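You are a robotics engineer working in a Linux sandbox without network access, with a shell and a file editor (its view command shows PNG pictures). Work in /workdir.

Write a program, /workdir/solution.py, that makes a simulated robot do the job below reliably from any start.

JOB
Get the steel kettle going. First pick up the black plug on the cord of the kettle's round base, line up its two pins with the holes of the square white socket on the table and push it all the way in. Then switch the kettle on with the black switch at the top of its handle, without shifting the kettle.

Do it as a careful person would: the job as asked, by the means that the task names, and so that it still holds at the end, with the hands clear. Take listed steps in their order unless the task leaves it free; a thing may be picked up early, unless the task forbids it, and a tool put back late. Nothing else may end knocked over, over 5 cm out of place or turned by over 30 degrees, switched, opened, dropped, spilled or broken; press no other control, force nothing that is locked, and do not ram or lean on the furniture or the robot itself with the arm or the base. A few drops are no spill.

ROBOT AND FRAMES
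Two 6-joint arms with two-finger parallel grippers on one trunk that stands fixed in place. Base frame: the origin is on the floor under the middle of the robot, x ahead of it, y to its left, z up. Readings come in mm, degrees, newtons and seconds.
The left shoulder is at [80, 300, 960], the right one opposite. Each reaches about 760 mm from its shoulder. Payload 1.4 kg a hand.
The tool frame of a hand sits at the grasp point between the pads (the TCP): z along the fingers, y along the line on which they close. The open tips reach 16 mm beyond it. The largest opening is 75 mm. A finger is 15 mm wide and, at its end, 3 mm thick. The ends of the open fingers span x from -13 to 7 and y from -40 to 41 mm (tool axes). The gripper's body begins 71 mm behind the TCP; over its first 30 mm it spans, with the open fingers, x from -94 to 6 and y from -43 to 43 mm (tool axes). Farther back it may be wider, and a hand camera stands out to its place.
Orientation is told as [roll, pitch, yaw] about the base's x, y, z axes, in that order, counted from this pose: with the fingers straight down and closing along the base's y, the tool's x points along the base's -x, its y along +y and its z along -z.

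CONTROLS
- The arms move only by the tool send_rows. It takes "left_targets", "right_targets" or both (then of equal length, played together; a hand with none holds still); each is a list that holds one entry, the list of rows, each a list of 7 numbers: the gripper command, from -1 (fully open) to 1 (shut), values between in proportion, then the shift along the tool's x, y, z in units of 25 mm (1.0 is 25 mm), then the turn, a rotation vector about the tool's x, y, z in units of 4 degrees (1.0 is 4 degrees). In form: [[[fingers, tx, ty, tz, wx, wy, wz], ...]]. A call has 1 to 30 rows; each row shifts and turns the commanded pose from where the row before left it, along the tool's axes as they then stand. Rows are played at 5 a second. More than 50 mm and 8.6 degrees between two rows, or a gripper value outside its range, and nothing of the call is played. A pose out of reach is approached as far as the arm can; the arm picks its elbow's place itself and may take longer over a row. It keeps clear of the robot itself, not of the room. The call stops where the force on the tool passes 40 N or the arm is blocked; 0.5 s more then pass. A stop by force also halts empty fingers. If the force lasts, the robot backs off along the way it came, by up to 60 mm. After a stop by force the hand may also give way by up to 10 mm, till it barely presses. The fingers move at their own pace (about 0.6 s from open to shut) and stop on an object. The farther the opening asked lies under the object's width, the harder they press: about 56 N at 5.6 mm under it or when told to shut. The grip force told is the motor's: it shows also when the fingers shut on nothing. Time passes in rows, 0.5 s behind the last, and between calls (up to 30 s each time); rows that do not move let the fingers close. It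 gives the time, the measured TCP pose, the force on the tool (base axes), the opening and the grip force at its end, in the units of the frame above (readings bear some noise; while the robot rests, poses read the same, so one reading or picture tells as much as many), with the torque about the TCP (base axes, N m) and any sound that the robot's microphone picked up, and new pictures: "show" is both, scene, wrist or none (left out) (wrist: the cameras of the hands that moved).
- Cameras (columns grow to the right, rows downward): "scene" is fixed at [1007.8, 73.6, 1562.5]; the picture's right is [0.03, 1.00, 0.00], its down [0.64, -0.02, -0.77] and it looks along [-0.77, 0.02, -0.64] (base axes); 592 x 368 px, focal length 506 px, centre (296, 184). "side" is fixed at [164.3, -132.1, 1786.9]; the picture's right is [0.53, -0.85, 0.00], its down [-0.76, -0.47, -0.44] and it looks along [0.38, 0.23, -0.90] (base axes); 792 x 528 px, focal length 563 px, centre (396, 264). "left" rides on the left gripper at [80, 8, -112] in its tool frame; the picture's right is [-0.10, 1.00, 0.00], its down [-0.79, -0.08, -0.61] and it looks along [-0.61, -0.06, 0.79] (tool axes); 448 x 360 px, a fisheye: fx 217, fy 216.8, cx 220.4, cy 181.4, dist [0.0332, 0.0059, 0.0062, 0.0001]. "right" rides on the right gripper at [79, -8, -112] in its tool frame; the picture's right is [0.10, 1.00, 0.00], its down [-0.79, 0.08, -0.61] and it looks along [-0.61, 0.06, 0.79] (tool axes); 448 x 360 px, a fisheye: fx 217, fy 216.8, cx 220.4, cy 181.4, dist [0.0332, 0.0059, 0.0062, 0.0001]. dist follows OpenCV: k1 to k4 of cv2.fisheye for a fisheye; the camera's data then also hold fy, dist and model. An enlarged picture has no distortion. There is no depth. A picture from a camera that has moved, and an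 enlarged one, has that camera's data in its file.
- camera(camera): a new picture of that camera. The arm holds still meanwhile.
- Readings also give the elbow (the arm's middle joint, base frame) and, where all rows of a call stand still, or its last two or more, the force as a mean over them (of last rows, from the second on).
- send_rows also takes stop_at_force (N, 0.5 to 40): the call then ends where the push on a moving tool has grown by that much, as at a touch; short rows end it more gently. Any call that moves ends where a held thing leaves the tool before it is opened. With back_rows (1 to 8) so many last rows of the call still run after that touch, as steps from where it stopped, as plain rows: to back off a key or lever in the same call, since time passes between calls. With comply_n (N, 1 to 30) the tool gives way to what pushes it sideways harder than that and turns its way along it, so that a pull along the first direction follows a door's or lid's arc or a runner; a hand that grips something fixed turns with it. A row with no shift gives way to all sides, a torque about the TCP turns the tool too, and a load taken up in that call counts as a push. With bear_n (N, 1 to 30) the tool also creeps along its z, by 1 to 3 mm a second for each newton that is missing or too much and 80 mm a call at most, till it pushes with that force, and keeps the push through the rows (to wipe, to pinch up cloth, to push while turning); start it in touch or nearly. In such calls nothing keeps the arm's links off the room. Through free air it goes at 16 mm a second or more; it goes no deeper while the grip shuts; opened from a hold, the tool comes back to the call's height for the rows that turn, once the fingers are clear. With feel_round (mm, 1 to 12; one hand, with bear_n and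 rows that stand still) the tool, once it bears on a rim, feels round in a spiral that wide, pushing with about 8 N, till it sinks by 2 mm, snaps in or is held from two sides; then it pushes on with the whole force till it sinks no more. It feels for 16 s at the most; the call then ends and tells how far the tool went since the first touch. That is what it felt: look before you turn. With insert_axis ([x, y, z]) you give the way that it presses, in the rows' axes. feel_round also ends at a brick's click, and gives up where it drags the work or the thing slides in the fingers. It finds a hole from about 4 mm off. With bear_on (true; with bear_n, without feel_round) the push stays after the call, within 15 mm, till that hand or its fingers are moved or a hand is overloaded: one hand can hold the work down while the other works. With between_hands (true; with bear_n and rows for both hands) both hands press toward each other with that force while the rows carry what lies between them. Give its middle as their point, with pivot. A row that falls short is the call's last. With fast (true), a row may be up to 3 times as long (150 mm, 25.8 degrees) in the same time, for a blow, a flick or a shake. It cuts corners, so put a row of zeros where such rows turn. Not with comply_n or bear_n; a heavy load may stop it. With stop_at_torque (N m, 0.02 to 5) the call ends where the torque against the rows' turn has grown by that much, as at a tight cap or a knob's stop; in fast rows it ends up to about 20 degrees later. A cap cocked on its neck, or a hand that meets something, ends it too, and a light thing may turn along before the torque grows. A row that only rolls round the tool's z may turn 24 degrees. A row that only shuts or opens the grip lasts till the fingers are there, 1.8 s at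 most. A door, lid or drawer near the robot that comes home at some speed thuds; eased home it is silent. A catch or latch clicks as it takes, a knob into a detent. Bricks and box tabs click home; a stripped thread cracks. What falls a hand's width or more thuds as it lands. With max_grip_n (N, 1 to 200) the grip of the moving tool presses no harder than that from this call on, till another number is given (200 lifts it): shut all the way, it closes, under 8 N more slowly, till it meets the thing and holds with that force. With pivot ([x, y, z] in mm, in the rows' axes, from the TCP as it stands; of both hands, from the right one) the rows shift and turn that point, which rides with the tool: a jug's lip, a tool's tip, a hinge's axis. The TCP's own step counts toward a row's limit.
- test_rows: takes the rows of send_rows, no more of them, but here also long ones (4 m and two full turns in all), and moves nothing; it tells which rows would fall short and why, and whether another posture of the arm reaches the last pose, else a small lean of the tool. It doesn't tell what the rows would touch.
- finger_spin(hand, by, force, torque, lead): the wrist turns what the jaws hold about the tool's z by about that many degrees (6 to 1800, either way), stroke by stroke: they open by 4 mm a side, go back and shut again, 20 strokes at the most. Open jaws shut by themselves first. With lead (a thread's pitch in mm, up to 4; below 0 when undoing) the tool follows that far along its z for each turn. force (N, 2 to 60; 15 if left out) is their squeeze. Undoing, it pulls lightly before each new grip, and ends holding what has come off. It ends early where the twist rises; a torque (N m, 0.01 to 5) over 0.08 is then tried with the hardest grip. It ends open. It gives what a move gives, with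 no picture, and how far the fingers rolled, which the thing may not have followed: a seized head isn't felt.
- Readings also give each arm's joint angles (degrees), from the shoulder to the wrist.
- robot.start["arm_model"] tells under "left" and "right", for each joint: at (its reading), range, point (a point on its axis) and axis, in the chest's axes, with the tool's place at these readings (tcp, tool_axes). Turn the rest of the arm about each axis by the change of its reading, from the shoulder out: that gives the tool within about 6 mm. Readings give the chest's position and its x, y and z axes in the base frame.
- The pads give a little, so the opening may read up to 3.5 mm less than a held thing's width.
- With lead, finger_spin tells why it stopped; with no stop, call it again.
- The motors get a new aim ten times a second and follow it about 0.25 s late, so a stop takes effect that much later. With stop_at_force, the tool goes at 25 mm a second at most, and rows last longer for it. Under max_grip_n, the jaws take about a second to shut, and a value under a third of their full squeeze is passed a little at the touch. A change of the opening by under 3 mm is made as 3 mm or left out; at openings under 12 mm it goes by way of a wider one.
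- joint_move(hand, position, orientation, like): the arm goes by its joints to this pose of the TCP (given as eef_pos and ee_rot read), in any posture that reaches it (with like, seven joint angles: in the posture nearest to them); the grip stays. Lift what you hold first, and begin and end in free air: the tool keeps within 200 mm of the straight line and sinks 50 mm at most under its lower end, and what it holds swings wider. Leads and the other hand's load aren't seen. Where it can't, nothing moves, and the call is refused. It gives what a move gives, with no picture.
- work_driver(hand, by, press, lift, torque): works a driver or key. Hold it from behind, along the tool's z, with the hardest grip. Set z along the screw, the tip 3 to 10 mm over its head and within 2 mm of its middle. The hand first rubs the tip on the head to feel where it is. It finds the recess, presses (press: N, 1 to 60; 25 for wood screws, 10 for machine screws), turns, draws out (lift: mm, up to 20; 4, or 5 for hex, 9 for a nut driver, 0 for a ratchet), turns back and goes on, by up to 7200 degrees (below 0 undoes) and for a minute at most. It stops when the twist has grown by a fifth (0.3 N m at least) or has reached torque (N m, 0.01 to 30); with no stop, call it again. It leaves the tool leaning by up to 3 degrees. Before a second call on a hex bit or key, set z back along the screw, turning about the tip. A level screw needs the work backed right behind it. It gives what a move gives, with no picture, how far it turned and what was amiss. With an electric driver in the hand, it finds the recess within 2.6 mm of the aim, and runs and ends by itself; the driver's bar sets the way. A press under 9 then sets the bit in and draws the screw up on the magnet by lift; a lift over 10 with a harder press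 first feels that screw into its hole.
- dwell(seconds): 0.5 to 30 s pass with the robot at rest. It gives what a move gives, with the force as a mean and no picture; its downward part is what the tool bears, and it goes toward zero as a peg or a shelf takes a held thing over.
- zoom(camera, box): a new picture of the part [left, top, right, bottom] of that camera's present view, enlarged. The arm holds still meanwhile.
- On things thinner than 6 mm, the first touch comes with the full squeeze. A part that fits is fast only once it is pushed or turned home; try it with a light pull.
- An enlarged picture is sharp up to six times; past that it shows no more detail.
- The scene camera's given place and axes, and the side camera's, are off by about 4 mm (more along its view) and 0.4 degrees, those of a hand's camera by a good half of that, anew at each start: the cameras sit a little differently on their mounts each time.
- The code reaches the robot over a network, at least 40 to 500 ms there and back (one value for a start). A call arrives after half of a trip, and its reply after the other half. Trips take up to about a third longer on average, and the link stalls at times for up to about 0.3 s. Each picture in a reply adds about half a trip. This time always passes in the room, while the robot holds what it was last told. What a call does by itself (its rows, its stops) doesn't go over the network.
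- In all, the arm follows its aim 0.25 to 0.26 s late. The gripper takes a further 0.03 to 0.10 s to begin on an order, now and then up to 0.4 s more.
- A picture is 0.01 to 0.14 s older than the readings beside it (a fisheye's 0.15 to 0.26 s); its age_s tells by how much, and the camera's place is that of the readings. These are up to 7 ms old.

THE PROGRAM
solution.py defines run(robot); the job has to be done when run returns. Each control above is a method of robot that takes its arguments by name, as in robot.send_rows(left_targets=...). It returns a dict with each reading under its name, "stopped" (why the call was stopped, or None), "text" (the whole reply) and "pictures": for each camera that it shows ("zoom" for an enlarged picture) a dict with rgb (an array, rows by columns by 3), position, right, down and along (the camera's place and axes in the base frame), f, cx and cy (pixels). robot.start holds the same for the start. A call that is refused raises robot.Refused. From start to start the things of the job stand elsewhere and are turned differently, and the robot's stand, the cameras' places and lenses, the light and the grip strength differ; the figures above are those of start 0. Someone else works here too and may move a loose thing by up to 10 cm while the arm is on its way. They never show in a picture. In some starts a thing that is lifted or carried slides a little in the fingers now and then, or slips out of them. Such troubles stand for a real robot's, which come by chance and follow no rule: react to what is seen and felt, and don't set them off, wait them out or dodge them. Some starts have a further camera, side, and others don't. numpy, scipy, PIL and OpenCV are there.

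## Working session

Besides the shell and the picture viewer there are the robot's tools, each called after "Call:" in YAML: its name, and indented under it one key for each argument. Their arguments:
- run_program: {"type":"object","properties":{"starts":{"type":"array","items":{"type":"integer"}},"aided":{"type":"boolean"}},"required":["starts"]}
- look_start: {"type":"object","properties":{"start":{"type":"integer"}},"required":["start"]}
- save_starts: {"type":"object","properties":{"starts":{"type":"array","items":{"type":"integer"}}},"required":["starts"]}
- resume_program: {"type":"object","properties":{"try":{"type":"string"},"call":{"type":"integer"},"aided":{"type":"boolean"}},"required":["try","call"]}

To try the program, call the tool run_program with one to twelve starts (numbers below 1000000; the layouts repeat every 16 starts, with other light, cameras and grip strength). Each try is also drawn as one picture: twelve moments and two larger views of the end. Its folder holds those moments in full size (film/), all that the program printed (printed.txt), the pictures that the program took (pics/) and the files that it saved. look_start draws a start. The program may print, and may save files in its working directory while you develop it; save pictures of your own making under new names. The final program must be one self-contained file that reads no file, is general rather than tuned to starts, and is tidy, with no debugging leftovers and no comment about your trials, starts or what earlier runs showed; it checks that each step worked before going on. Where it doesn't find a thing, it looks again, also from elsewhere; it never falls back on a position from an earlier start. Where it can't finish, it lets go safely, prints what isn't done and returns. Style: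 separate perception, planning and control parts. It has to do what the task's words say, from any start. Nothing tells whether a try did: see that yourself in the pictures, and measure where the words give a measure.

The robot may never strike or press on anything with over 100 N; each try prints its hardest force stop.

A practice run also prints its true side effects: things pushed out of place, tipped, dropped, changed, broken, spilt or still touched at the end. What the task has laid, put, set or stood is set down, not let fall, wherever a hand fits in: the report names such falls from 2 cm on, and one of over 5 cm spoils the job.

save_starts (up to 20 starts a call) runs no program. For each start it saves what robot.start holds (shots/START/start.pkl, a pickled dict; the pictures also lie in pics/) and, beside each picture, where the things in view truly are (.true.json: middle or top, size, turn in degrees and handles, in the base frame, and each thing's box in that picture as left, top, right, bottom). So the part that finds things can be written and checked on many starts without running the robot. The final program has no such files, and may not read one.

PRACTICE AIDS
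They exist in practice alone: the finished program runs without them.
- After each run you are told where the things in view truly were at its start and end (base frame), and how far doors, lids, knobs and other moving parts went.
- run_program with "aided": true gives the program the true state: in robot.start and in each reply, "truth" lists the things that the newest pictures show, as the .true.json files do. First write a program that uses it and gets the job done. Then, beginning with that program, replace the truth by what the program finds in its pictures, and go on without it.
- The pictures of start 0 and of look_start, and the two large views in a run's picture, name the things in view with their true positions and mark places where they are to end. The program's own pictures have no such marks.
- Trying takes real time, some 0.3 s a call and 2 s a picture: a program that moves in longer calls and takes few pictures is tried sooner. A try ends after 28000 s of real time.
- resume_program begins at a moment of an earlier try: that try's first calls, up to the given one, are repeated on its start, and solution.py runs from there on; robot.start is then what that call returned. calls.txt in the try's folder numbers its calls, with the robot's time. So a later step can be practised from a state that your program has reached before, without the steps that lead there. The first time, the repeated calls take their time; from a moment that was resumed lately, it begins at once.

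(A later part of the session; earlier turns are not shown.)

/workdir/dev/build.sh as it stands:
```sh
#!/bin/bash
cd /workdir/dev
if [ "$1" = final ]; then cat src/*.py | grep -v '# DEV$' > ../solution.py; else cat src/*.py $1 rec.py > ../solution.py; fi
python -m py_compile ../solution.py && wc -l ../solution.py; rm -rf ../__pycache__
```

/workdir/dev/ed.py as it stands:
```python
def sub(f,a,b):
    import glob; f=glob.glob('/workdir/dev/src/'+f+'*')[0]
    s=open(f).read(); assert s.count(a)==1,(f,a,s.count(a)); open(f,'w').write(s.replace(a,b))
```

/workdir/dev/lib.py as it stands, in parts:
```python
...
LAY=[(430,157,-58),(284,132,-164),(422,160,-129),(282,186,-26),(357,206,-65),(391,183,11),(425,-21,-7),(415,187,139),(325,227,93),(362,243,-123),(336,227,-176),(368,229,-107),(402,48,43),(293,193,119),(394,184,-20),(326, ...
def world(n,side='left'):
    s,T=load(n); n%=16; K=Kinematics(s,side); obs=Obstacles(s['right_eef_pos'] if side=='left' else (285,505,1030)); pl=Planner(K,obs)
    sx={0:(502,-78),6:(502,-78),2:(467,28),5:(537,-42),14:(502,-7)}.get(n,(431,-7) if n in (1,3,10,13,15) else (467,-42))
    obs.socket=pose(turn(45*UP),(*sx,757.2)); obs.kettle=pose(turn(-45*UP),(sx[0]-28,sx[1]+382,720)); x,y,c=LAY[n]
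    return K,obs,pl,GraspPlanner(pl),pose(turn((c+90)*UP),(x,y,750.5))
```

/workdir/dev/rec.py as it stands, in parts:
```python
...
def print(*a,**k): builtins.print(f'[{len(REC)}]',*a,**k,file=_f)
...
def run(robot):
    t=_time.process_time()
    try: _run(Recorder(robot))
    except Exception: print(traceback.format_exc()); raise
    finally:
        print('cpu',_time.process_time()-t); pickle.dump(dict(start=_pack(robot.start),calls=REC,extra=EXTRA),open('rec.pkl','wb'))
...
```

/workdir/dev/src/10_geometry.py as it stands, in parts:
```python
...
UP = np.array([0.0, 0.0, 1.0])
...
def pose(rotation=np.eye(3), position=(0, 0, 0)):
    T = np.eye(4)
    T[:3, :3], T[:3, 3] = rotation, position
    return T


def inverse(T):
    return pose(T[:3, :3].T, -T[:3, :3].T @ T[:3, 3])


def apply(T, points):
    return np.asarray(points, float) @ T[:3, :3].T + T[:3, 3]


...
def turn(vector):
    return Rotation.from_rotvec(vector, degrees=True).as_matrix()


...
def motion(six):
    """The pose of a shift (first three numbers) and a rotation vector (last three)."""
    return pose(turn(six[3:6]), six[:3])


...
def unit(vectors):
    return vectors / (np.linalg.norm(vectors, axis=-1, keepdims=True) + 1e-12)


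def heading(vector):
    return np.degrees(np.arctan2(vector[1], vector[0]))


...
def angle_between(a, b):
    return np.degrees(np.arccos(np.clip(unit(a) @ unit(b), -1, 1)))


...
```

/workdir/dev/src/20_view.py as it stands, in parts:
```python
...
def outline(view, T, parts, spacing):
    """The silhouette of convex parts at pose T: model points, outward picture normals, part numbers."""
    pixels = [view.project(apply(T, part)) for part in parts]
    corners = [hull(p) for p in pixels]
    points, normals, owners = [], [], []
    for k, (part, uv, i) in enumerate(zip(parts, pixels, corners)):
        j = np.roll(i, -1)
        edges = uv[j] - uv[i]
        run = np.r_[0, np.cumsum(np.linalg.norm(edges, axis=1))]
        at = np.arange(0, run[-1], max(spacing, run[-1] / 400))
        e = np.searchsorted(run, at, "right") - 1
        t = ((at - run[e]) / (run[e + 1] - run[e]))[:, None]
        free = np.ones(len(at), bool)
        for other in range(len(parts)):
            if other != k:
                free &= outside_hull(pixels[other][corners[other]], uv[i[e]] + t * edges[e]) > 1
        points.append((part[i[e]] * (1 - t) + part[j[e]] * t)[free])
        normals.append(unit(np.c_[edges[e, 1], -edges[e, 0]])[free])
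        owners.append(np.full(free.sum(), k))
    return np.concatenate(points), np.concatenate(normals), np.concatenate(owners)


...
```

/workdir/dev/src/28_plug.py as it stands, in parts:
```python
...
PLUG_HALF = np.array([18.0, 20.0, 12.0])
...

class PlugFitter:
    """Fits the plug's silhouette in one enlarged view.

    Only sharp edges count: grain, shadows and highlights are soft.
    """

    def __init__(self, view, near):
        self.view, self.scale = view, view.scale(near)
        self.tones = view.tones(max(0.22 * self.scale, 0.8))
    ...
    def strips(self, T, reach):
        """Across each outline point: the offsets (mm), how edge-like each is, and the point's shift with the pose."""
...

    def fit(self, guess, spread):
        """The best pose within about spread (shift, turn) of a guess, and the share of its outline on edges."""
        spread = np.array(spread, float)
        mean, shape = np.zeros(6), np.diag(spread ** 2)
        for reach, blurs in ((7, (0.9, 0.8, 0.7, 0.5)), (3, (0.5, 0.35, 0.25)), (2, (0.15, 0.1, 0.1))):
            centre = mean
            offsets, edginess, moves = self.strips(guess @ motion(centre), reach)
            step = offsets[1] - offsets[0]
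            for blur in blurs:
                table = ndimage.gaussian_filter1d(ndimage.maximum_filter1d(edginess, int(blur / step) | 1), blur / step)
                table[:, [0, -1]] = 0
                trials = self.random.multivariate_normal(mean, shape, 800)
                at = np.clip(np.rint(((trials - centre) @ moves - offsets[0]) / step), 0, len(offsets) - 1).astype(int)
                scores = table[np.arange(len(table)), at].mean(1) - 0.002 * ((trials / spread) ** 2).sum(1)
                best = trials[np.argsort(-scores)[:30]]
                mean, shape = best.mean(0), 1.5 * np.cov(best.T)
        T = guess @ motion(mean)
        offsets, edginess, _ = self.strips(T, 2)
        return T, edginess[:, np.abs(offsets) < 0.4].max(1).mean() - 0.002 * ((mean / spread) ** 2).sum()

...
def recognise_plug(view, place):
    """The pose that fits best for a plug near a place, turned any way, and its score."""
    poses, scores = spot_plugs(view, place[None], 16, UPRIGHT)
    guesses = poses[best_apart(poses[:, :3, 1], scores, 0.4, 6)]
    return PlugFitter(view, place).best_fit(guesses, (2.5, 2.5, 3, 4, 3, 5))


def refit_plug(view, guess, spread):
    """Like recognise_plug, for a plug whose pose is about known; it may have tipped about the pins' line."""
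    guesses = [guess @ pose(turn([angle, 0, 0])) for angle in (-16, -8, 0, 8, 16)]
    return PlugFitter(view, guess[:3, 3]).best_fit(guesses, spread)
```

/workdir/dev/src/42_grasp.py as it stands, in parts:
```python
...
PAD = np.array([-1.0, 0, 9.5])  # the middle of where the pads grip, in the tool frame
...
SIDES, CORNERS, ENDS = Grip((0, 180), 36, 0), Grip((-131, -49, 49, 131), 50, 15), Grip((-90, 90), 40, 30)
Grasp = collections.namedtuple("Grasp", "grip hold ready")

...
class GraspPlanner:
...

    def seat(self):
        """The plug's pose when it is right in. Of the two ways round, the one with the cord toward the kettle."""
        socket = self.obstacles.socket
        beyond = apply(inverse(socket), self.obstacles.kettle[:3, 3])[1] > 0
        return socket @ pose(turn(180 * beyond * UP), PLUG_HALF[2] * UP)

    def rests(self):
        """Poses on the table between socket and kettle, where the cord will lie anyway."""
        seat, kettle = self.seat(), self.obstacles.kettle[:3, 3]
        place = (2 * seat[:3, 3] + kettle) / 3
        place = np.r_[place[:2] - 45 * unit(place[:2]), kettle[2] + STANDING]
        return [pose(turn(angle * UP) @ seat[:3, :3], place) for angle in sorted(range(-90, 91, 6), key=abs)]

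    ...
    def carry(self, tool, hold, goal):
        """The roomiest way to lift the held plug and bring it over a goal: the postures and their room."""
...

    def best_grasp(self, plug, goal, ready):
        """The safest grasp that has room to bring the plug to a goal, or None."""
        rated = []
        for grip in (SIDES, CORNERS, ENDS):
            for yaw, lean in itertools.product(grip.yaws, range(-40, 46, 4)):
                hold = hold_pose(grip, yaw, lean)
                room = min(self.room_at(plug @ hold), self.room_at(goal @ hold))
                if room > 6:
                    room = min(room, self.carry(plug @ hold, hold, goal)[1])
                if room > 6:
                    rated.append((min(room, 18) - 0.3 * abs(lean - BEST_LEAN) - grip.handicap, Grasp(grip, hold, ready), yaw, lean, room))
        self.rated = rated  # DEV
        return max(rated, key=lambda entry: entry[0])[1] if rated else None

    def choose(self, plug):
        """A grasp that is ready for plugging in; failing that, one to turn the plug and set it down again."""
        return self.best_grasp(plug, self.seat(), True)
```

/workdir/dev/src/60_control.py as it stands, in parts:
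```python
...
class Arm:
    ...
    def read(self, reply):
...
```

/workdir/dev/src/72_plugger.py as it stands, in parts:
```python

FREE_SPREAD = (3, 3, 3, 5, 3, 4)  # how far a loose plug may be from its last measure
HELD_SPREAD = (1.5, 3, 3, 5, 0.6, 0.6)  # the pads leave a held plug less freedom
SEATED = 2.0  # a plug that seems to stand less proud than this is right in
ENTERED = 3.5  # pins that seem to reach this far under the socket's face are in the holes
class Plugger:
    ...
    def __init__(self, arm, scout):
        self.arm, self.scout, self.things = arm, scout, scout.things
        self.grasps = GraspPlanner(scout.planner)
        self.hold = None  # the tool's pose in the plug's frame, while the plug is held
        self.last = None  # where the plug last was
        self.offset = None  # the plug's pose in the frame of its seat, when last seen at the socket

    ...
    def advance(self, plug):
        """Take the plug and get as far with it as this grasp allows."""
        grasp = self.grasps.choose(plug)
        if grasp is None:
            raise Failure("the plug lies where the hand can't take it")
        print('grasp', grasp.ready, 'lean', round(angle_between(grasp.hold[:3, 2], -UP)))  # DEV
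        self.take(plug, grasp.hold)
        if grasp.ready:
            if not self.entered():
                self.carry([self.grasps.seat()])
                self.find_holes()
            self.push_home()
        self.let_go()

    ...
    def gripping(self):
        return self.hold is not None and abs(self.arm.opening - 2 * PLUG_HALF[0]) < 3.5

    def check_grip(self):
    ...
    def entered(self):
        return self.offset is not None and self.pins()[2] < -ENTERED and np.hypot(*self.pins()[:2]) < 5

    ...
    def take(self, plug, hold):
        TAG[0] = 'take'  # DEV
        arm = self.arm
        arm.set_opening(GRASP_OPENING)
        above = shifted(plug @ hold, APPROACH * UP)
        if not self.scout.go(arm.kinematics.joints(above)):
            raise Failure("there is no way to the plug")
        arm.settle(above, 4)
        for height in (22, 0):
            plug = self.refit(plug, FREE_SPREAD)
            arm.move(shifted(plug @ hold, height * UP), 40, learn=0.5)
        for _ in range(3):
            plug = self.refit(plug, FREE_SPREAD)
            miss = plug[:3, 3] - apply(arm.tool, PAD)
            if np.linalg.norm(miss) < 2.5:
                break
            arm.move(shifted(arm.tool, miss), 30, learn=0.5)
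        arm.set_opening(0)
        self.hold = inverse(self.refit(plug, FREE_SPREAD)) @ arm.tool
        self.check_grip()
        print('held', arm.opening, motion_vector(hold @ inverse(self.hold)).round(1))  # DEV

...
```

```bash
cd /workdir/dev; cat lib.py rec.py sm.py fits.py sheet.py ed.py t.py; cat src/22_socket.py src/24_calib.py src/26_kettle.py
```

```text
import glob
from common import *
for _f in sorted(glob.glob('/workdir/dev/src/*.py')): exec(compile(open(_f).read(),_f,'exec'))
np.set_printoptions(suppress=True,linewidth=200,precision=2)
def unpack(r): return dict(r,pictures={c:dict(p,rgb=cv2.imdecode(p['rgb'],1)) for c,p in r['pictures'].items()})
def rec(d): return pickle.load(open(glob.glob(f'/workdir/runs/{d}/rec.pkl')[0],'rb'))
def pics(R,tag=None): return [(i,c,View(p)) for i,c in enumerate(R['calls']) if 'r' in c and (tag is None or c['tag'] in tag) for p in unpack(c['r'])['pictures'].values()]
def small(im,s): return cv2.resize(im,None,fx=s,fy=s,interpolation=cv2.INTER_AREA)
def placed(R,v):
    K=Kinematics(R['start'],'left'); s=unpack(R['start']); a=Arm.__new__(Arm); a.side='left'; a.kinematics=K; a.sounds=''; a.read(s)
    rm=inverse(K.tool(a.joints))@View(s['pictures']['left']).pose
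    v.joints=K.joints(v.pose@inverse(rm),-5); v.tool=K.tool(v.joints+R['extra']['offsets']); v.pose=v.tool@R['extra']['mount']; return v
def draw(v,T,parts=None,crop=None,size=400,extra=None,g=.6):
    parts=parts or [PLUG_BODY,PLUG_SLEEVE]; c=v.project(T[:3,3]); h=(crop or 45)*v.scale(T[:3,3]); k=size/(2*h)
    M=np.array([[k,0,-(c[0]-h)*k+(k-1)/2],[0,k,-(c[1]-h)*k+(k-1)/2]]); im=gam(cv2.warpAffine(v.rgb,M,(size,size),flags=cv2.INTER_CUBIC),g)
    p=outline(v,T,parts,2*v.scale(T[:3,3]))[0]; p=np.r_[p,PIN_TIPS if extra is None else extra]
    for u in (v.project(apply(T,p))-c+h)*k: cv2.circle(im,tuple(int(x) for x in np.round((u-.5)*16)),12,(255,255,0),-1,cv2.LINE_AA,4)
    return im
def true_plug(R,i):
    for c in R['calls'][i::-1]+[dict(r=R['start'])]:
        for t in c.get('r',{}).get('truth',[]):
            if t['name']=='kettle base plug' and c['r']['pictures']: return R['extra']['E']@pose(turn(t['yaw']*UP),np.array(t['centre'])+9.7*UP)
def reg(v,G,search=True):
    "re-express view in the socket's frame"
    M=measure_socket(v,G) if search else None
    if M is None:
        best=[]
        for d in (itertools.product((-16,0,16),repeat=2) if search else [(0,0)]):
            T,sh=fit_socket(v,shifted(G,v.pose[:3,:2]@d),(12,8,8,4,4,2,1,1)); T,sh=fit_socket(v,T,(4,2,1,1,.7)); best.append((sh,T))
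        sh,M=max(best,key=lambda b:b[0])
    else: sh=1
    v.pose=inverse(M)@v.pose; return M,sh
def track(R):
    s=unpack(R['start']); K=Kinematics(s,'left'); a=Arm.__new__(Arm); a.side='left'; a.kinematics=K; a.sounds=''; a.read(s); T=K.tool(a.joints); L=[]
    for i,c in enumerate(R['calls']):
        if 'left_targets' in c['kw'] and 'r' in c:
            for row in c['kw']['left_targets'][0]: T=T@motion(np.array(row[1:])*(25,25,25,4,4,4))
            a.read(c['r'])
            if c['r']['stopped']: T=K.tool(a.joints)
            L.append((i,c['tag'],K.joints(T),a.joints.copy()))
    return K,L
def plot(series,w=900,h=200,title=''):
    im=np.full((h,w,3),255,np.uint8); A=np.concatenate(series); lo,hi=A.min(),A.max()+1e-9
    for s,col in zip(series,((255,0,0),(0,0,255),(0,160,0),(0,0,0),(200,0,200))):
        p=np.c_[np.linspace(8,w-8,len(s)),h-8-(np.array(s)-lo)/(hi-lo)*(h-26)].astype(np.int32); cv2.polylines(im,[p],False,col,1,cv2.LINE_AA)
        for q in p: cv2.circle(im,tuple(map(int,q)),2,col,-1)
    cv2.putText(im,f'{title} {lo:.2f}..{hi:.2f}',(4,12),0,.4,(0,0,0)); im[-1]=0; im[:,-1]=0; return im
def runs(pat): return [(d.split('/')[-1],rec(d.split('/')[-1])) for d in sorted(glob.glob('/workdir/runs/'+pat))]
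def zooms(R,*tags): return [placed(R,v) for i,c,v in pics(R,tags) if c['name']=='zoom' and c['kw']['camera']=='left']
LAY=[(430,157,-58),(284,132,-164),(422,160,-129),(282,186,-26),(357,206,-65),(391,183,11),(425,-21,-7),(415,187,139),(325,227,93),(362,243,-123),(336,227,-176),(368,229,-107),(402,48,43),(293,193,119),(394,184,-20),(326,87,-45)]
def world(n,side='left'):
    s,T=load(n); n%=16; K=Kinematics(s,side); obs=Obstacles(s['right_eef_pos'] if side=='left' else (285,505,1030)); pl=Planner(K,obs)
    sx={0:(502,-78),6:(502,-78),2:(467,28),5:(537,-42),14:(502,-7)}.get(n,(431,-7) if n in (1,3,10,13,15) else (467,-42))
    obs.socket=pose(turn(45*UP),(*sx,757.2)); obs.kettle=pose(turn(-45*UP),(sx[0]-28,sx[1]+382,720)); x,y,c=LAY[n]
    return K,obs,pl,GraspPlanner(pl),pose(turn((c+90)*UP),(x,y,750.5))


# ---- dev recorder
import builtins, pickle, traceback, time as _time
np.set_printoptions(suppress=True,linewidth=200,precision=2)
_f=open('log.txt','w',buffering=1); REC=[]; TAG=['']
def print(*a,**k): builtins.print(f'[{len(REC)}]',*a,**k,file=_f)
def _pack(r):
    r=dict(r); r['pictures']={c:dict(p,rgb=cv2.imencode('.png',p['rgb'])[1]) for c,p in (r.get('pictures') or {}).items()}; return r
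class Recorder:
    def __init__(s,robot): s._r=robot; s.start=robot.start; s.Refused=robot.Refused
    def __getattr__(s,name):
        def call(**kw):
            who=[f.name for f in traceback.extract_stack()[-7:-1]]
            try: r=getattr(s._r,name)(**kw)
            except s.Refused as e:
                REC.append(dict(name=name,kw=kw,refused=str(e),who=who,tag=TAG[0])); print('REFUSED',name,e); raise
            REC.append(dict(name=name,kw=kw,r=_pack(r),who=who,tag=TAG[0]))
            extra=[l for l in r['text'].splitlines() if not l.startswith(('left_','right_','time_s','chest','taken')) and 'it has an f' not in l and 'joints allow' not in l]
            if r['stopped'] or extra: print('NOTE',r['stopped'],extra)
            return r
        return call
_run=run; EXTRA={}
def run(robot):
    t=_time.process_time()
    try: _run(Recorder(robot))
    except Exception: print(traceback.format_exc()); raise
    finally:
        print('cpu',_time.process_time()-t); pickle.dump(dict(start=_pack(robot.start),calls=REC,extra=EXTRA),open('rec.pkl','wb'))
def truth(name):
    for c in REC[::-1]:
        if c.get('r',{}).get('pictures'):
            for t in c['r'].get('truth') or []:
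                if t['name']==name: return {k:t[k] for k in ('centre','yaw','tilt','now') if k in t}
            return ''
def show(tag,view,T,score,guess=None):
    EXTRA.setdefault('fits',[]).append((len(REC)-1,TAG[0],inverse(view.pose)@T,score,view.pose))
    e=Rotation.from_matrix(T[:3,:3]).as_euler('xyz',degrees=True)
    print('  ',tag,round(score,2),T[:3,3],e,'' if guess is None else motion_vector(inverse(guess)@T).round(1),truth('kettle base plug') or '')
import sys,glob,re
# compact summary of logs
for d in sorted(glob.glob('/workdir/runs/'+sys.argv[1])):
    out=[]; L=open(d+'/log.txt').read().splitlines(); pecks=0; push=''; press=''; cands=[]
    for l in L:
        m=re.match(r'\[(\d+)\]\s*(.*)',l); n,t=m.groups() if m else ('',l); t=re.sub(r'\s+',' ',t).replace('[ ','[')
        if t.startswith('tile'): cands.append(t.split()[-1]); continue
        if t.startswith('plug '): cands.append('v'+t.split()[1]); continue
        if t.startswith('peck'): pecks+=1; continue
        if t.startswith('push'): push=t; continue
        if t.startswith('press'): press=' '.join(t.split()[:2]); continue
        if t.startswith('sight'): last=t; continue
        if t.startswith(('socket share','refit','lid','mark','NOTE None','NOTE stopped')): continue
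        if t.startswith('calibrated'): t=' '.join(t.split()[:2]).replace('ibrated','')
        if cands: out.append('cand '+' '.join(cands[:14])+(f' ..{len(cands)}' if len(cands)>14 else '')); cands=[]
        if pecks: out.append(f'pecks {pecks}'); pecks=0
        if push: out.append(push+' '+last.split(' F')[0]); push=''
        if press: out.append(press); press=''
        out.append((f'[{n}]' if t[:1].isupper() else '')+t[:110])
    print(d.split('/')[-1],'|',' | '.join(out))
import sys
from lib import *
ims=[]
for d,R in runs(sys.argv[1]):
    lo,hi=(int(sys.argv[3]),int(sys.argv[4])) if len(sys.argv)>3 else (0,1e9)
    for i,tag,T,sc,cam in R['extra'].get('fits',[]):
        if (len(sys.argv)<3 or sys.argv[2]=='all' or tag in sys.argv[2].split(',')) and lo<=i<=hi:
            v=View(unpack(R['calls'][i]['r'])['pictures']['zoom']); v.pose=cam
            ims.append(label(draw(v,cam@T,size=200),f'{d[9:]} {i} {tag} {sc:.2f}'))
print(len(ims)); save('a.png',tile(ims[:48],8))
import sys
from lib import *
R=rec(sys.argv[1]); tags=sys.argv[2].split(',') if len(sys.argv)>2 and sys.argv[2]!='all' else None; w=int(sys.argv[3]) if len(sys.argv)>3 else 260
P=pics(R,tags)
if len(sys.argv)>4: P=[p for p in P if int(sys.argv[4])<=p[0]<=int(sys.argv[5])]
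save('a.png',tile([label(gam(cv2.resize(v.rgb,(w,int(w*v.size[1]/v.size[0])),interpolation=cv2.INTER_AREA)[:w],.75),f"{i} {c['tag']}") for i,c,v in P][:40],1600//w))
def sub(f,a,b):
    import glob; f=glob.glob('/workdir/dev/src/'+f+'*')[0]
    s=open(f).read(); assert s.count(a)==1,(f,a,s.count(a)); open(f,'w').write(s.replace(a,b))
from lib import *
for n,grip,yaw in ((5,CORNERS,49),(6,CORNERS,49),(0,CORNERS,-49),(14,ENDS,90),(14,ENDS,-90),(7,SIDES,0),(7,CORNERS,-49)):
    K,obs,pl,gp,P=world(n); print(n,yaw)
    for lean in (range(-20,21,10) if grip is ENDS or n==7 else range(20,51,10)):
        H=hold_pose(grip,yaw,lean); o=''
        for T in (P,shifted(gp.seat(),19*UP),shifted(gp.seat(),47*UP)):
            q=K.joints(T@H,-20); o+='   --' if q is None else f'   el {q[2]:4.0f} p {q[3]:4.0f} r {q[5]:5.0f} g {pl.gaps(q,64,720)[0][0]:3.0f}'
        print('  ',lean,o)
fore=K.points[3]-K.points[2]; print(90-np.degrees(np.arctan2(fore[0],fore[2])),K.points,K.home_tool[:3,3])


# ---- The socket. Its frame: origin between the holes, x through them, z up.

SOCKET_HEIGHT = 37.2
SOCKET_PARTS = [rounded_box((42, 42, 5), 3, (0, 0, -5.2)), rounded_box((44, 44, 14), 3, (0, 0, -23.2))]
SOCKET_RING = circle(24.8, 60)
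PIN_OFFSET = 9.5
HOLES = np.array([[PIN_OFFSET, 0, 0], [-PIN_OFFSET, 0, 0]])


def white_patches(view, places):
    """Those of the places where the view shows a white patch of about the socket's size, best first."""
    white = cv2.GaussianBlur(view.rgb.min(2).astype(np.float32), (0, 0), 1)
    places = places[view.shows(view.project(places), 8)]
    inner, outer = (sample(white, view.project(places[:, None] + circle(r, 16))) for r in (24, 85))
    scores = np.percentile(inner, 15, axis=1) - np.percentile(outer, 40, axis=1)
    return [places[i] for i in best_apart(places, scores, 70, 4) if scores[i] > 50]


def find_holes(view, size):
    """Dark spots about size pixels wide that lie on plain white: their middles and widths."""
    grey = view.grey(0.7)
    white = view.rgb.min(2).astype(np.float32)
    reach = int(2 * size) | 1
    ground = cv2.morphologyEx(grey, cv2.MORPH_CLOSE, np.ones((reach + 2, reach + 2)))
    labels, _ = ndimage.label((grey < 0.7 * ground) & (ground > 110))
    pad, spots = int(0.4 * size) + 4, []
    for number, (rows, columns) in enumerate(ndimage.find_objects(labels), 1):
        top, left = max(rows.start - pad, 0), max(columns.start - pad, 0)
        window = np.s_[top:rows.stop + pad, left:columns.stop + pad]
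        spot = labels[window] == number
        if not 0.08 * size ** 2 < spot.sum() < 3 * size ** 2:
            continue
        distance = ndimage.distance_transform_edt(~spot)
        rim = (distance > pad - 2) & (distance <= pad)
        level = np.median(grey[window][rim])
        if grey[window][rim].min() < 0.8 * level or np.median(white[window][rim]) < 0.85 * level:
            continue
        y, x = ndimage.center_of_mass(np.clip(0.9 * level - grey[window], 1e-6, None) * (distance < 2.5))
        spots.append((left + x + 0.5, top + y + 0.5, np.sqrt(spot.sum() * 4 / np.pi)))
    return np.array(spots).reshape(-1, 3)


def hole_pairs(view, size):
    """Pairs of like spots that stand as far apart as a socket's holes."""
    for a, b in itertools.combinations(find_holes(view, size), 2):
        if 0.7 < a[2] / b[2] < 1.43 and 1.8 < np.linalg.norm(a[:2] - b[:2]) / a[2] < 7:
            yield np.array([a[:2], b[:2]])


def fit_socket(view, T, reaches, holes=None):
    """Fit the socket's outline, ring and holes, searching within reaches (mm) in turn.

    Returns the pose and the share of edges found.
    """
    grey, first = view.grey(1.0), T
    scale = view.scale(T[:3, 3])
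    share = 0.0
    for reach in np.maximum(np.array(reaches) * scale, 2.5):
        points, normals, _ = outline(view, T, SOCKET_PARTS, 2 * scale)
        ring = view.project(apply(T, SOCKET_RING))
        along = np.roll(ring, -1, 0) - np.roll(ring, 1, 0)
        on_ring = np.arange(len(points) + len(ring)) >= len(points)
        points = np.r_[points, SOCKET_RING]
        normals = np.r_[normals, unit(np.c_[along[:, 1], -along[:, 0]])]
        pixels = view.project(apply(T, points))
        offsets, values = profiles(grey, pixels, normals, reach)
        line = 12 * ndimage.gaussian_filter1d(values, 2, axis=1, order=2, mode="nearest")
        offset, strength = peaks(offsets, np.where(on_ring[:, None], line, -np.gradient(values, axis=1)))
        seen = view.shows(pixels, 3)
        good = seen & (strength > 4)
        if good.sum() < 30:
            return first, 0.0
        points, normals, found = points[good], normals[good], (pixels + offset[:, None] * normals)[good]

        def residuals(S):
            r = ((view.project(apply(S, points)) - found) * normals).sum(1)
            if holes is None:
                return r
            return np.r_[r, np.tile((view.project(apply(S, HOLES)) - holes).ravel(), 8)]

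        T = adjust(T, residuals, reach / 5, lambda S: motion_vector(inverse(first) @ S) / (20, 20, 20, 4, 4, 4))
        share = np.sum(np.abs(residuals(T)[:len(points)]) < 0.8) / seen.sum()
    return T, share


def measure_socket(view, guess, yaw_known=True):
    """The socket's pose as this view has it, from a guess some centimetres off; None if it isn't seen."""
    for holes in hole_pairs(view, 5.5 * view.scale(guess[:3, 3])):
        ends = view.on_level(holes, guess[2, 3])
        if (ends[0] - ends[1]) @ guess[:3, 0] < 0:
            holes, ends = holes[::-1], ends[::-1]
        nearer = 2 * PIN_OFFSET / np.linalg.norm(ends[0] - ends[1])
        middle = view.position + (ends.mean(0) - view.position) * nearer
        T = pose(turn(heading(ends[0] - ends[1]) * UP), middle)
        if not 0.5 < nearer < 2 or (yaw_known and angle_between(T[:3, 0], guess[:3, 0]) > 25):
            continue
        T, share = fit_socket(view, T, (12, 8, 4, 2, 1, 1), holes)
        if share > 0.6 and angle_between(T[:3, 2], UP) < 15:
            return T
    return None


def refit_socket(view, guess):
    """The socket's pose from a good guess, even with its holes hidden; None if it isn't there."""
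    fits = []
    for shift in sorted(level_grid(15, 15), key=np.linalg.norm):
        T, _ = fit_socket(view, shifted(guess, view.pose[:3, :3] @ shift), (12, 8, 8, 4, 4, 2, 1, 1))
        fits.append(fit_socket(view, T, (4, 2, 1, 1, 0.7)))
        if fits[-1][1] > 0.68:
            break
    T, share = max(fits, key=lambda fit: fit[1])
    print('   socket share', len(fits), round(share, 2), motion_vector(inverse(guess) @ T))  # DEV
    return T if share > 0.55 else None


class Calibration:
    """Joint offsets and the hand camera's seat, learned from sightings of the socket.

    The socket stands still and level, so all sightings have to agree on one level pose.
    """

    OFFSET_SPREAD = np.array([0.5, 3, 3, 4, 1.5, 1.5])
    SEAT_SPREAD = np.array([2.5, 2.5, 2.5, 0.3, 0.3, 0.3])
    JOINT_PLAY = np.array([0.13, 0.1, 0.15, 0.18, 0.15, 0.15])

    def __init__(self, kinematics, mount):
        self.kinematics, self.read_mount, self.mount = kinematics, mount, mount
        self.offsets = np.zeros(6)
        self.sightings = []
        self.socket = None

    def true_joints(self, joints):
        return joints + self.offsets

    def read_joints(self, posture):
        return posture - self.offsets

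    def camera(self, joints):
        return self.kinematics.tool(self.true_joints(joints)) @ self.mount

    def add(self, view, socket):
        """Take in the socket's pose as one view has it, and solve again."""
        seen = inverse(view.pose) @ socket
        J = self.kinematics.jacobian(self.true_joints(view.joints), socket[:3, 3])
        J[:3] = np.radians(J[:3])
        far = np.linalg.norm(seen[:3, 3]) / 200
        noise = np.diag([0.3 * far] * 3 + [0.06 * far] * 3) ** 2 + J @ np.diag(self.JOINT_PLAY ** 2) @ J.T
        self.sightings.append((view.joints, seen, np.linalg.inv(np.linalg.cholesky(noise))))
        first = socket if self.socket is None else self.socket
        joints, seen, whiten = (np.array(column) for column in zip(*self.sightings))

        def unpack(x):
            return (x[:6] * self.OFFSET_SPREAD, self.read_mount @ motion(x[6:12] * self.SEAT_SPREAD),
                    pose(turn((heading(first[:3, 0]) + x[15]) * UP), first[:3, 3] + x[12:15]))

        def residuals(x):
            offsets, mount, level = unpack(x)
            each = self.kinematics.tool(joints + offsets) @ mount @ seen
            misfit = np.c_[each[:, :3, 3] - level[:3, 3], turn_vector(each[:, :3, :3] @ level[:3, :3].T)]
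            return np.r_[np.einsum("nij,nj->ni", whiten, misfit).ravel(), x[:12]]

        self.offsets, self.mount, self.socket = unpack(least_squares(residuals, np.zeros(16)).x)


# ---- The kettle. Its frame: origin on the table under its axis, x toward the handle, z up.

KETTLE_HEIGHT = 210.0
KETTLE_PROFILE = ([0, 20, 90, 140, 170, 190, 210], [81, 78, 77, 70, 61, 52, 52])  # heights, radii
LID_HEIGHT, LID_RADIUS = 204.0, 47.0
SWITCH_MARK = np.array([99.5, 0, 209])  # the white I/O sign
SWITCH_TRAVEL = 6.5
PILOT_LAMP = np.array([62.0, 0, 205])


def lid_scores(view, places):
    """How much the view looks like a dark lid in a steel ring over each place on the table."""
    scale = view.scale(np.median(places, axis=0) + LID_HEIGHT * UP)
    edges = Edges(view, max(scale, 1), 2.5 * scale, faint=0.25)
    ring = view.project(places[:, None] + circle(LID_RADIUS, 24, LID_HEIGHT))
    along = unit(np.roll(ring, -1, 1) - np.roll(ring, 1, 1))
    roundness = edges.support(ring, along[..., ::-1] * (1, -1)).mean(1)
    grey = view.grey(0.8) + 15
    steel = np.median(sample(ndimage.maximum_filter(grey, int(6 * scale) | 1), ring), axis=1)
    lid = np.percentile(sample(grey, view.project(places[:, None] + circle(28, 12, LID_HEIGHT))), 80, axis=1)
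    return roundness * np.clip(steel / lid - 1, 0, 1)


def find_mark(view, places):
    """The pixel of the switch's white sign, looked for at these places; None if none of them shows it."""
    grey = view.grey(0.7) + 15
    inner, outer = (sample(grey, view.project(places[:, None] + pattern))
                    for pattern in (level_grid(2, 1), circle(6.5, 20)))
    scores = inner.mean(1) / np.percentile(outer, 85, axis=1) * view.shows(view.project(places), 8)
    best = scores.argmax()
    if scores[best] < 1.25 or np.median(outer[best]) > 135:
        return None
    pixels = view.project(places[best] + level_grid(5, 0.25))
    weights = np.maximum(sample(grey, pixels) - (inner[best].mean() + np.median(outer[best])) / 2, 0)
    return weights @ pixels / weights.sum()


def triangulate(sightings):
    """The point nearest to the rays of (view, pixel) pairs, and how far the farthest ray passes it."""
    across = [np.eye(3) - np.outer(view.rays(pixel), view.rays(pixel)) for view, pixel in sightings]
    origins = [view.position for view, _ in sightings]
    point = np.linalg.solve(sum(across), sum(A @ o for A, o in zip(across, origins)))
    return point, max(np.linalg.norm(A @ (point - o)) for A, o in zip(across, origins))


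def lamp_is_lit(view, kettle):
    """Whether the handle shows a bright spot with a red glow round it."""
    rgb = cv2.GaussianBlur(view.rgb.astype(np.float32), (0, 0), 1)
    colours = sample(rgb, view.project(apply(kettle, PILOT_LAMP + level_grid(11, 0.5))))
    bright = colours[:, 0] > 215
    red = colours[:, 0] > 1.25 * colours[:, 1:].max(1) + 12
    return bright.sum() > 40 and red.sum() > 15
```

View /workdir/start0/pics/000_side.png

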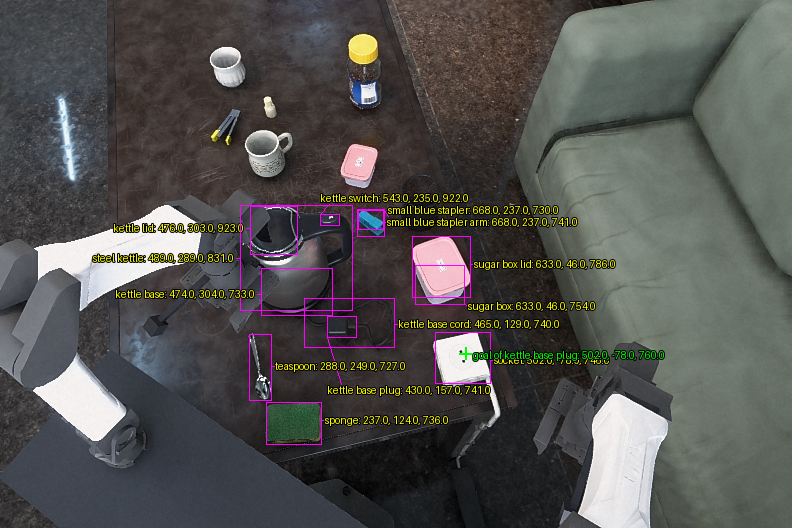

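```bash
cd /workdir/dev; cp -r src src_015plus; cat > t.py <<'EOF'
from ed import sub
sub('20','''        e = np.searchsorted(run, at, "right") - 1
        t = ((at - run[e]) / (run[e + 1] - run[e]))[:, None]''','''        e = np.searchsorted(run[:-1], at, "right") - 1
        t = ((at - run[e]) / (run[e + 1] - run[e] + 1e-9))[:, None]''')
sub('28','''    def fit(self, guess, spread):
        """The best pose within about spread (shift, turn) of a guess, and the share of its outline on edges."""
        spread = np.array(spread, float)
        mean, shape = np.zeros(6), np.diag(spread ** 2)
''','''    def fit(self, guess, spread):
        """The best pose within about a spread of a guess, and the share of its outline on edges."""
        mean, shape = np.zeros(6), np.eye(6)
''')
sub('28','''self.strips(guess @ motion(centre), reach)
            step = offsets[1] - offsets[0]''','''self.strips(guess @ motion(centre @ spread), reach)
            step, moves = offsets[1] - offsets[0], spread @ moves''')
sub('28','0.002 * ((trials / spread) ** 2).sum(1)','0.002 * (trials ** 2).sum(1)')
sub('28','T = guess @ motion(mean)','T = guess @ motion(mean @ spread)')
sub('28','0.002 * ((mean / spread) ** 2).sum()','0.002 * (mean ** 2).sum()')
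sub('28','''class PlugFitter:''','''def pose_spread(shifts, turns, axes=np.eye(3)):
    """How far a pose may be off along and about some axes: one motion vector for each."""
    return np.kron(np.eye(2), axes.T) * np.r_[shifts, turns][:, None]


class PlugFitter:''')
sub('28','(2.5, 2.5, 3, 4, 3, 5))','pose_spread((2.5, 2.5, 3), (4, 3, 5)))')
sub('28','''it may have tipped about the pins' line."""
    guesses = [guess @ pose(turn([angle, 0, 0])) for angle in (-16, -8, 0, 8, 16)]''','''it may have tipped about the spread's first axis."""
    guesses = [guess @ motion(angle * unit(spread[3])) for angle in (-16, -8, 0, 8, 16)]''')
s=open('src/42_grasp.py').read()
s=s.replace('"grip hold ready"','"grip hold seat"')
s=s.replace('''    def seat(self):
        """The plug's pose when it is right in. Of the two ways round, the one with the cord toward the kettle."""
        socket = self.obstacles.socket
        beyond = apply(inverse(socket), self.obstacles.kettle[:3, 3])[1] > 0
        return socket @ pose(turn(180 * beyond * UP), PLUG_HALF[2] * UP)
''','''    def seats(self):
        """The plug's two poses when it is right in; first the one with the cord toward the kettle."""
        seats = [self.obstacles.socket @ pose(turn(angle * UP), PLUG_HALF[2] * UP) for angle in (0, 180)]
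        return sorted(seats, key=lambda seat: apply(inverse(seat), self.obstacles.kettle[:3, 3])[1])
''').replace('seat, kettle = self.seat(),','seat, kettle = self.seats()[0],').replace('def best_grasp(self, plug, goal, ready)','def best_grasp(self, plug, goal)').replace('Grasp(grip, hold, ready)','Grasp(grip, hold, goal)').replace('return self.best_grasp(plug, self.seat(), True)','return self.best_grasp(plug, self.seats()[WAY])')
s+='WAY = 1\n'
open('src/42_grasp.py','w').write(s)
sub('72','''FREE_SPREAD = (3, 3, 3, 5, 3, 4)  # how far a loose plug may be from its last measure
HELD_SPREAD = (1.5, 3, 3, 5, 0.6, 0.6)  # the pads leave a held plug less freedom
''','''FREE_SPREAD = pose_spread((3, 3, 3), (5, 3, 4))  # how far a loose plug may be from its last measure
''')
sub('72','''        self.hold = None  # the tool's''','''        self.grip = self.seat = None  # how the plug is taken, and which way round it goes in
        self.hold = None  # the tool's''')
sub('72','''        print('grasp', grasp.ready, 'lean', round(angle_between(grasp.hold[:3, 2], -UP)))  # DEV
        self.take(plug, grasp.hold)
        if grasp.ready:
            if not self.entered():
                self.carry([self.grasps.seat()])''','''        print('grasp', grasp.grip.width, 'yaw', round(heading(grasp.hold[:3, 0]) + 90), 'lean', round(angle_between(grasp.hold[:3, 2], -UP)))  # DEV
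        self.grip, self.seat = grasp.grip, grasp.seat
        self.take(plug, grasp.hold)
        if self.seat is not None:
            if not self.entered():
                self.carry([self.seat])''')
sub('72','''abs(self.arm.opening - 2 * PLUG_HALF[0]) < 3.5
''','''SIDES.width - 4 < self.arm.opening < CORNERS.width + 7

    def held_spread(self):
        """How far the held plug may have moved: flat on the pads it can only slide and tip between them."""
        twist = 3 if self.grip is CORNERS else 0.6
        return pose_spread((1.5, 3, 3), (5, twist, twist), np.roll(self.hold[:3, :3], -1, axis=1))
''')
s=open('src/72_plugger.py').read()
s=s.replace('HELD_SPREAD','self.held_spread()').replace('self.grasps.seat()','self.seat').replace('miss = plug[:3, 3] - apply(arm.tool, PAD)','miss = apply(plug @ hold, PAD) - apply(arm.tool, PAD)')
open('src/72_plugger.py','w').write(s)
EOF
python t.py; cat > t.py <<'EOF'
from lib import *
import time
for n in range(16):
    K,obs,pl,gp,P=world(n); o=f'{n} {LAY[n]}'
    for S in gp.seats():
        t=time.time(); g=gp.best_grasp(P,S)
        o+='   none' if g is None else '   %s'%(np.round(max(gp.rated,key=lambda e:e[0])[2:]),)
    print(o, round(time.time()-t,1))
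EOF
python t.py; ./build.sh
```

```text
0 (430, 157, -58)   [-49.  36.  15.]   [-131.   32.    7.] 0.4
1 (284, 132, -164)   [ 0.  4. 14.]   [-131.   24.   14.] 1.0
2 (422, 160, -129)   [ 0. 24. 14.]   [180.  12.  14.] 0.8
3 (282, 186, -26)   [90. 16. 14.]   [180.   4.  14.] 1.0
4 (357, 206, -65)   [-49.  24.  14.]   [180.  16.   8.] 0.5
5 (391, 183, 11)   none   [180.  28.  14.] 0.5
6 (425, -21, -7)   none   [180.  24.  14.] 0.5
7 (415, 187, 139)   [49. 44. 10.]   none 0.5
8 (325, 227, 93)   [ 0. 16. 14.]   [131.  24.  14.] 0.6
9 (362, 243, -123)   [ 0. 40. 15.]   none 0.4
10 (336, 227, -176)   [ 0. 32.  8.]   [-90.   0.  12.] 0.6
11 (368, 229, -107)   [ 0. 40. 15.]   none 0.4
12 (402, 48, 43)   [ 0. 24. 14.]   [180.  24.  14.] 0.5
13 (293, 193, 119)   [ 0. 24. 14.]   [131.  24.  14.] 0.6
14 (394, 184, -20)   none   [180.  24.  14.] 0.5
15 (326, 87, -45)   [90. 24. 14.]   [180.  24.  14.] 0.9
1539 ../solution.py
```

Call:
run_program:
  starts: [179,181,182,190]
  aided: true

```text
start 179: the program ran to its end; ended at 323 s after 203 calls; force stops 0; side effects: none; picture: runs/016_start179/film.png
truly, at the start (base frame, mm): kettle base plug middle [282.0, 186.0, 741.0], turned 64.0 degrees; socket middle [431.0, -7.0, 746.0], turned -135.0 degrees; kettle switch middle [472.0, 305.0, 922.0], turned to -0.0 degrees (shut 0.0, open 12.0); kettle lid middle [405.0, 374.0, 923.0], turned to -0.0 degrees (shut 0.0, open 85.0); steel kettle middle [418.0, 359.0, 831.0], turned -45.0 degrees; small blue stapler arm middle [598.0, 308.0, 741.0], turned to -0.0 degrees (shut 0.0, open 13.0); small blue stapler middle [598.0, 308.0, 730.0], turned -100.0 degrees; kettle base middle [403.0, 375.0, 733.0], turned -135.0 degrees; sugar box lid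 middle [562.0, 117.0, 786.0], turned -127.0 degrees; kettle base cord middle [368.0, 184.0, 735.0]; black mesh pen cup middle [675.0, 230.0, 769.0], turned -135.0 degrees; sugar box middle [562.0, 117.0, 754.0], turned -127.0 degrees; small pink-lidded box lid middle [700.0, 403.0, 761.0], turned -163.0 degrees; small pink-lidded box middle [700.0, 403.0, 741.0], turned -163.0 degrees; teaspoon middle [218.0, 320.0, 727.0], turned -129.0 degrees; patterned mug middle [620.0, 585.0, 763.0], turned -20.0 degrees
truly, at the end (base frame, mm): kettle base plug middle [384.0, 91.0, 738.0], turned 130.0 degrees; socket middle [431.0, -7.0, 746.0], turned -135.0 degrees; kettle switch middle [476.0, 306.0, 922.0], turned to -0.0 degrees (shut 0.0, open 12.0); small purple bottle cap middle [463.0, 541.0, 786.0], turned -135.0 degrees; small purple bottle middle [463.0, 541.0, 755.0], turned -135.0 degrees; patterned mug middle [620.0, 585.0, 763.0], turned -20.0 degrees; kettle lid middle [406.0, 371.0, 923.0], turned to -0.0 degrees (shut 0.0, open 85.0); steel stapler arm middle [638.0, 749.0, 728.0], turned to -0.0 degrees (shut 0.0, open 13.0); steel stapler middle [643.0, 735.0, 729.0], turned -160.0 degrees; tiny off-white bottle cap middle [732.0, 682.0, 764.0], turned -135.0 degrees; steel kettle middle [420.0, 357.0, 831.0], turned -43.0 degrees; tiny off-white bottle middle [732.0, 682.0, 744.0], turned -135.0 degrees; kettle base middle [404.0, 372.0, 733.0], turned -132.0 degrees; white fluted cup middle [767.0, 831.0, 757.0], turned -135.0 degrees
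truly, parts that move: kettle switch turns from 0 (shut) to 12 (open) degrees: -0 at the start, -0 to -0 on the way, -0 at the end; kettle lid turns from 0 (shut) to 85 (open) degrees: -0 at the start, -0 to -0 on the way, -0 at the end; small blue stapler arm turns from 0 (shut) to 13 (open) degrees: -0 at the start, -0 to -0 on the way, -0 at the end; steel stapler arm turns from 0 (shut) to 13 (open) degrees: -0 at the start, -0 to -0 on the way, -0 at the end

start 181: the program ran to its end; ended at 293 s after 173 calls; force stops 0; side effects: none; picture: runs/016_start181/film.png
truly, at the start (base frame, mm): kettle base plug middle [391.0, 183.0, 741.0], turned 101.0 degrees; socket middle [537.0, -42.0, 746.0], turned -135.0 degrees; kettle switch middle [578.0, 270.0, 922.0], turned to -0.0 degrees (shut 0.0, open 12.0); teaspoon middle [324.0, 284.0, 727.0], turned -129.0 degrees; sponge middle [272.0, 159.0, 736.0]; kettle lid middle [511.0, 338.0, 923.0], turned to -0.0 degrees (shut 0.0, open 85.0); steel kettle middle [524.0, 324.0, 831.0], turned -45.0 degrees; kettle base middle [509.0, 339.0, 733.0], turned -135.0 degrees; kettle base cord middle [483.0, 181.0, 734.0]; small purple bottle cap middle [569.0, 506.0, 786.0], turned -135.0 degrees; small purple bottle middle [569.0, 506.0, 755.0], turned -135.0 degrees; small blue stapler arm middle [704.0, 273.0, 741.0], turned to -0.0 degrees (shut 0.0, open 13.0); small blue stapler middle [704.0, 272.0, 730.0], turned -100.0 degrees; sugar box lid middle [668.0, 81.0, 786.0], turned -127.0 degrees; sugar box middle [668.0, 81.0, 754.0], turned -127.0 degrees
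truly, at the end (base frame, mm): kettle base plug middle [537.0, -42.0, 767.0], turned 45.0 degrees; socket middle [537.0, -42.0, 746.0], turned -135.0 degrees; kettle switch middle [605.0, 269.0, 922.0], turned to -0.0 degrees (shut 0.0, open 12.0); kettle base cord middle [565.0, 66.0, 744.0]; sugar box lid middle [668.0, 81.0, 786.0], turned -127.0 degrees; sugar box middle [668.0, 81.0, 754.0], turned -127.0 degrees; black mesh pen cup middle [781.0, 194.0, 769.0], turned -135.0 degrees
truly, parts that move: kettle switch turns from 0 (shut) to 12 (open) degrees: -0 at the start, -0 to -0 on the way, -0 at the end; kettle lid turns from 0 (shut) to 85 (open) degrees: -0 at the start, -0 to -0 on the way, -0 at the end; small blue stapler arm turns from 0 (shut) to 13 (open) degrees: -0 at the start, -0 to -0 on the way, -0 at the end

start 182: the program ran to its end; ended at 2212 s after 1390 calls; force stops 0; side effects: none; picture: runs/016_start182/film.png
truly, at the start (base frame, mm): kettle base plug middle [425.0, -21.0, 741.0], turned 83.0 degrees; socket middle [502.0, -78.0, 746.0], turned -135.0 degrees; kettle switch middle [543.0, 235.0, 922.0], turned to -0.0 degrees (shut 0.0, open 12.0); kettle lid middle [476.0, 303.0, 923.0], turned to -0.0 degrees (shut 0.0, open 85.0); teaspoon middle [288.0, 249.0, 727.0], turned -129.0 degrees; steel kettle middle [489.0, 289.0, 831.0], turned -45.0 degrees; kettle base middle [474.0, 304.0, 733.0], turned -135.0 degrees; sponge middle [237.0, 124.0, 736.0]; small purple bottle cap middle [534.0, 470.0, 786.0], turned -135.0 degrees; kettle base cord middle [475.0, 98.0, 731.0]; small purple bottle middle [534.0, 470.0, 755.0], turned -135.0 degrees; small blue stapler arm middle [668.0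, 237.0, 741.0], turned to -0.0 degrees (shut 0.0, open 13.0); small blue stapler middle [668.0, 237.0, 730.0], turned -100.0 degrees; sugar box lid middle [633.0, 46.0, 786.0], turned -127.0 degrees; sugar box middle [633.0, 46.0, 754.0], turned -127.0 degrees
truly, at the end (base frame, mm): kettle base plug middle [502.0, -78.0, 760.0], turned 45.0 degrees; socket middle [502.0, -78.0, 746.0], turned -135.0 degrees; kettle switch middle [571.0, 235.0, 922.0], turned to -0.0 degrees (shut 0.0, open 12.0); kettle base cord middle [531.0, 34.0, 749.0]; sugar box lid middle [633.0, 46.0, 786.0], turned -127.0 degrees; sugar box middle [633.0, 46.0, 754.0], turned -127.0 degrees
truly, parts that move: kettle switch turns from 0 (shut) to 12 (open) degrees: -0 at the start, -0 to -0 on the way, -0 at the end; kettle lid turns from 0 (shut) to 85 (open) degrees: -0 at the start, -0 to -0 on the way, -0 at the end; small blue stapler arm turns from 0 (shut) to 13 (open) degrees: -0 at the start, -0 to -0 on the way, -0 at the end; steel stapler arm turns from 0 (shut) to 13 (open) degrees: -0 at the start, -0 to -0 on the way, -0 at the end

start 190: the program ran to its end; ended at 1613 s after 967 calls; force stops 0; side effects: none; picture: runs/016_start190/film.png
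truly, at the start (base frame, mm): kettle base plug middle [394.0, 184.0, 741.0], turned 70.0 degrees; socket middle [502.0, -7.0, 746.0], turned -135.0 degrees; kettle switch middle [543.0, 305.0, 922.0], turned to -0.0 degrees (shut 0.0, open 12.0); teaspoon middle [288.0, 320.0, 727.0], turned -129.0 degrees; kettle lid middle [476.0, 374.0, 923.0], turned to -0.0 degrees (shut 0.0, open 85.0); sponge middle [237.0, 194.0, 736.0]; steel kettle middle [489.0, 359.0, 831.0], turned -45.0 degrees; kettle base middle [474.0, 375.0, 733.0], turned -135.0 degrees; kettle base cord middle [464.0, 192.0, 733.0]; small purple bottle cap middle [534.0, 541.0, 786.0], turned -135.0 degrees; small purple bottle middle [534.0, 541.0, 755.0], turned -135.0 degrees; sugar box lid middle [633.0, 117.0, 786.0], turned -127.0 degrees; small blue stapler arm middle [668.0, 308.0, 741.0], turned to -0.0 degrees (shut 0.0, open 13.0); small blue stapler middle [668.0, 308.0, 730.0], turned -100.0 degrees; sugar box middle [633.0, 117.0, 754.0], turned -127.0 degrees
truly, at the end (base frame, mm): kettle base plug middle [502.0, -7.0, 760.0], turned 45.0 degrees; socket middle [502.0, -7.0, 746.0], turned -135.0 degrees; kettle switch middle [571.0, 304.0, 917.0], turned to 12.0 degrees (shut 0.0, open 12.0); kettle lid middle [482.0, 338.0, 923.0], turned to -0.0 degrees (shut 0.0, open 85.0); steel kettle middle [500.0, 330.0, 831.0], turned -21.0 degrees; kettle base middle [482.0, 336.0, 733.0], turned -108.0 degrees; small purple bottle cap middle [534.0, 541.0, 786.0], turned -135.0 degrees; sugar box lid middle [633.0, 117.0, 786.0], turned -127.0 degrees; small blue stapler arm middle [668.0, 308.0, 741.0], turned to -0.0 degrees (shut 0.0, open 13.0); small blue stapler middle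 [668.0, 308.0, 730.0], turned -100.0 degrees; kettle base cord middle [536.0, 96.0, 750.0]; small purple bottle middle [534.0, 541.0, 755.0], turned -135.0 degrees; sugar box middle [633.0, 117.0, 754.0], turned -127.0 degrees; black mesh pen cup middle [746.0, 230.0, 769.0], turned -135.0 degrees; teaspoon middle [288.0, 320.0, 727.0], turned -129.0 degrees; small pink-lidded box lid middle [771.0, 403.0, 761.0], turned -163.0 degrees
truly, parts that move: kettle switch turns from 0 (shut) to 12 (open) degrees: -0 at the start, -0 to 12 on the way, 12 at the end; kettle lid turns from 0 (shut) to 85 (open) degrees: -0 at the start, -0 to -0 on the way, -0 at the end; small blue stapler arm turns from 0 (shut) to 13 (open) degrees: -0 at the start, -0 to -0 on the way, -0 at the end; steel stapler arm turns from 0 (shut) to 13 (open) degrees: -0 at the start, -0 to -0 on the way, -0 at the end
```

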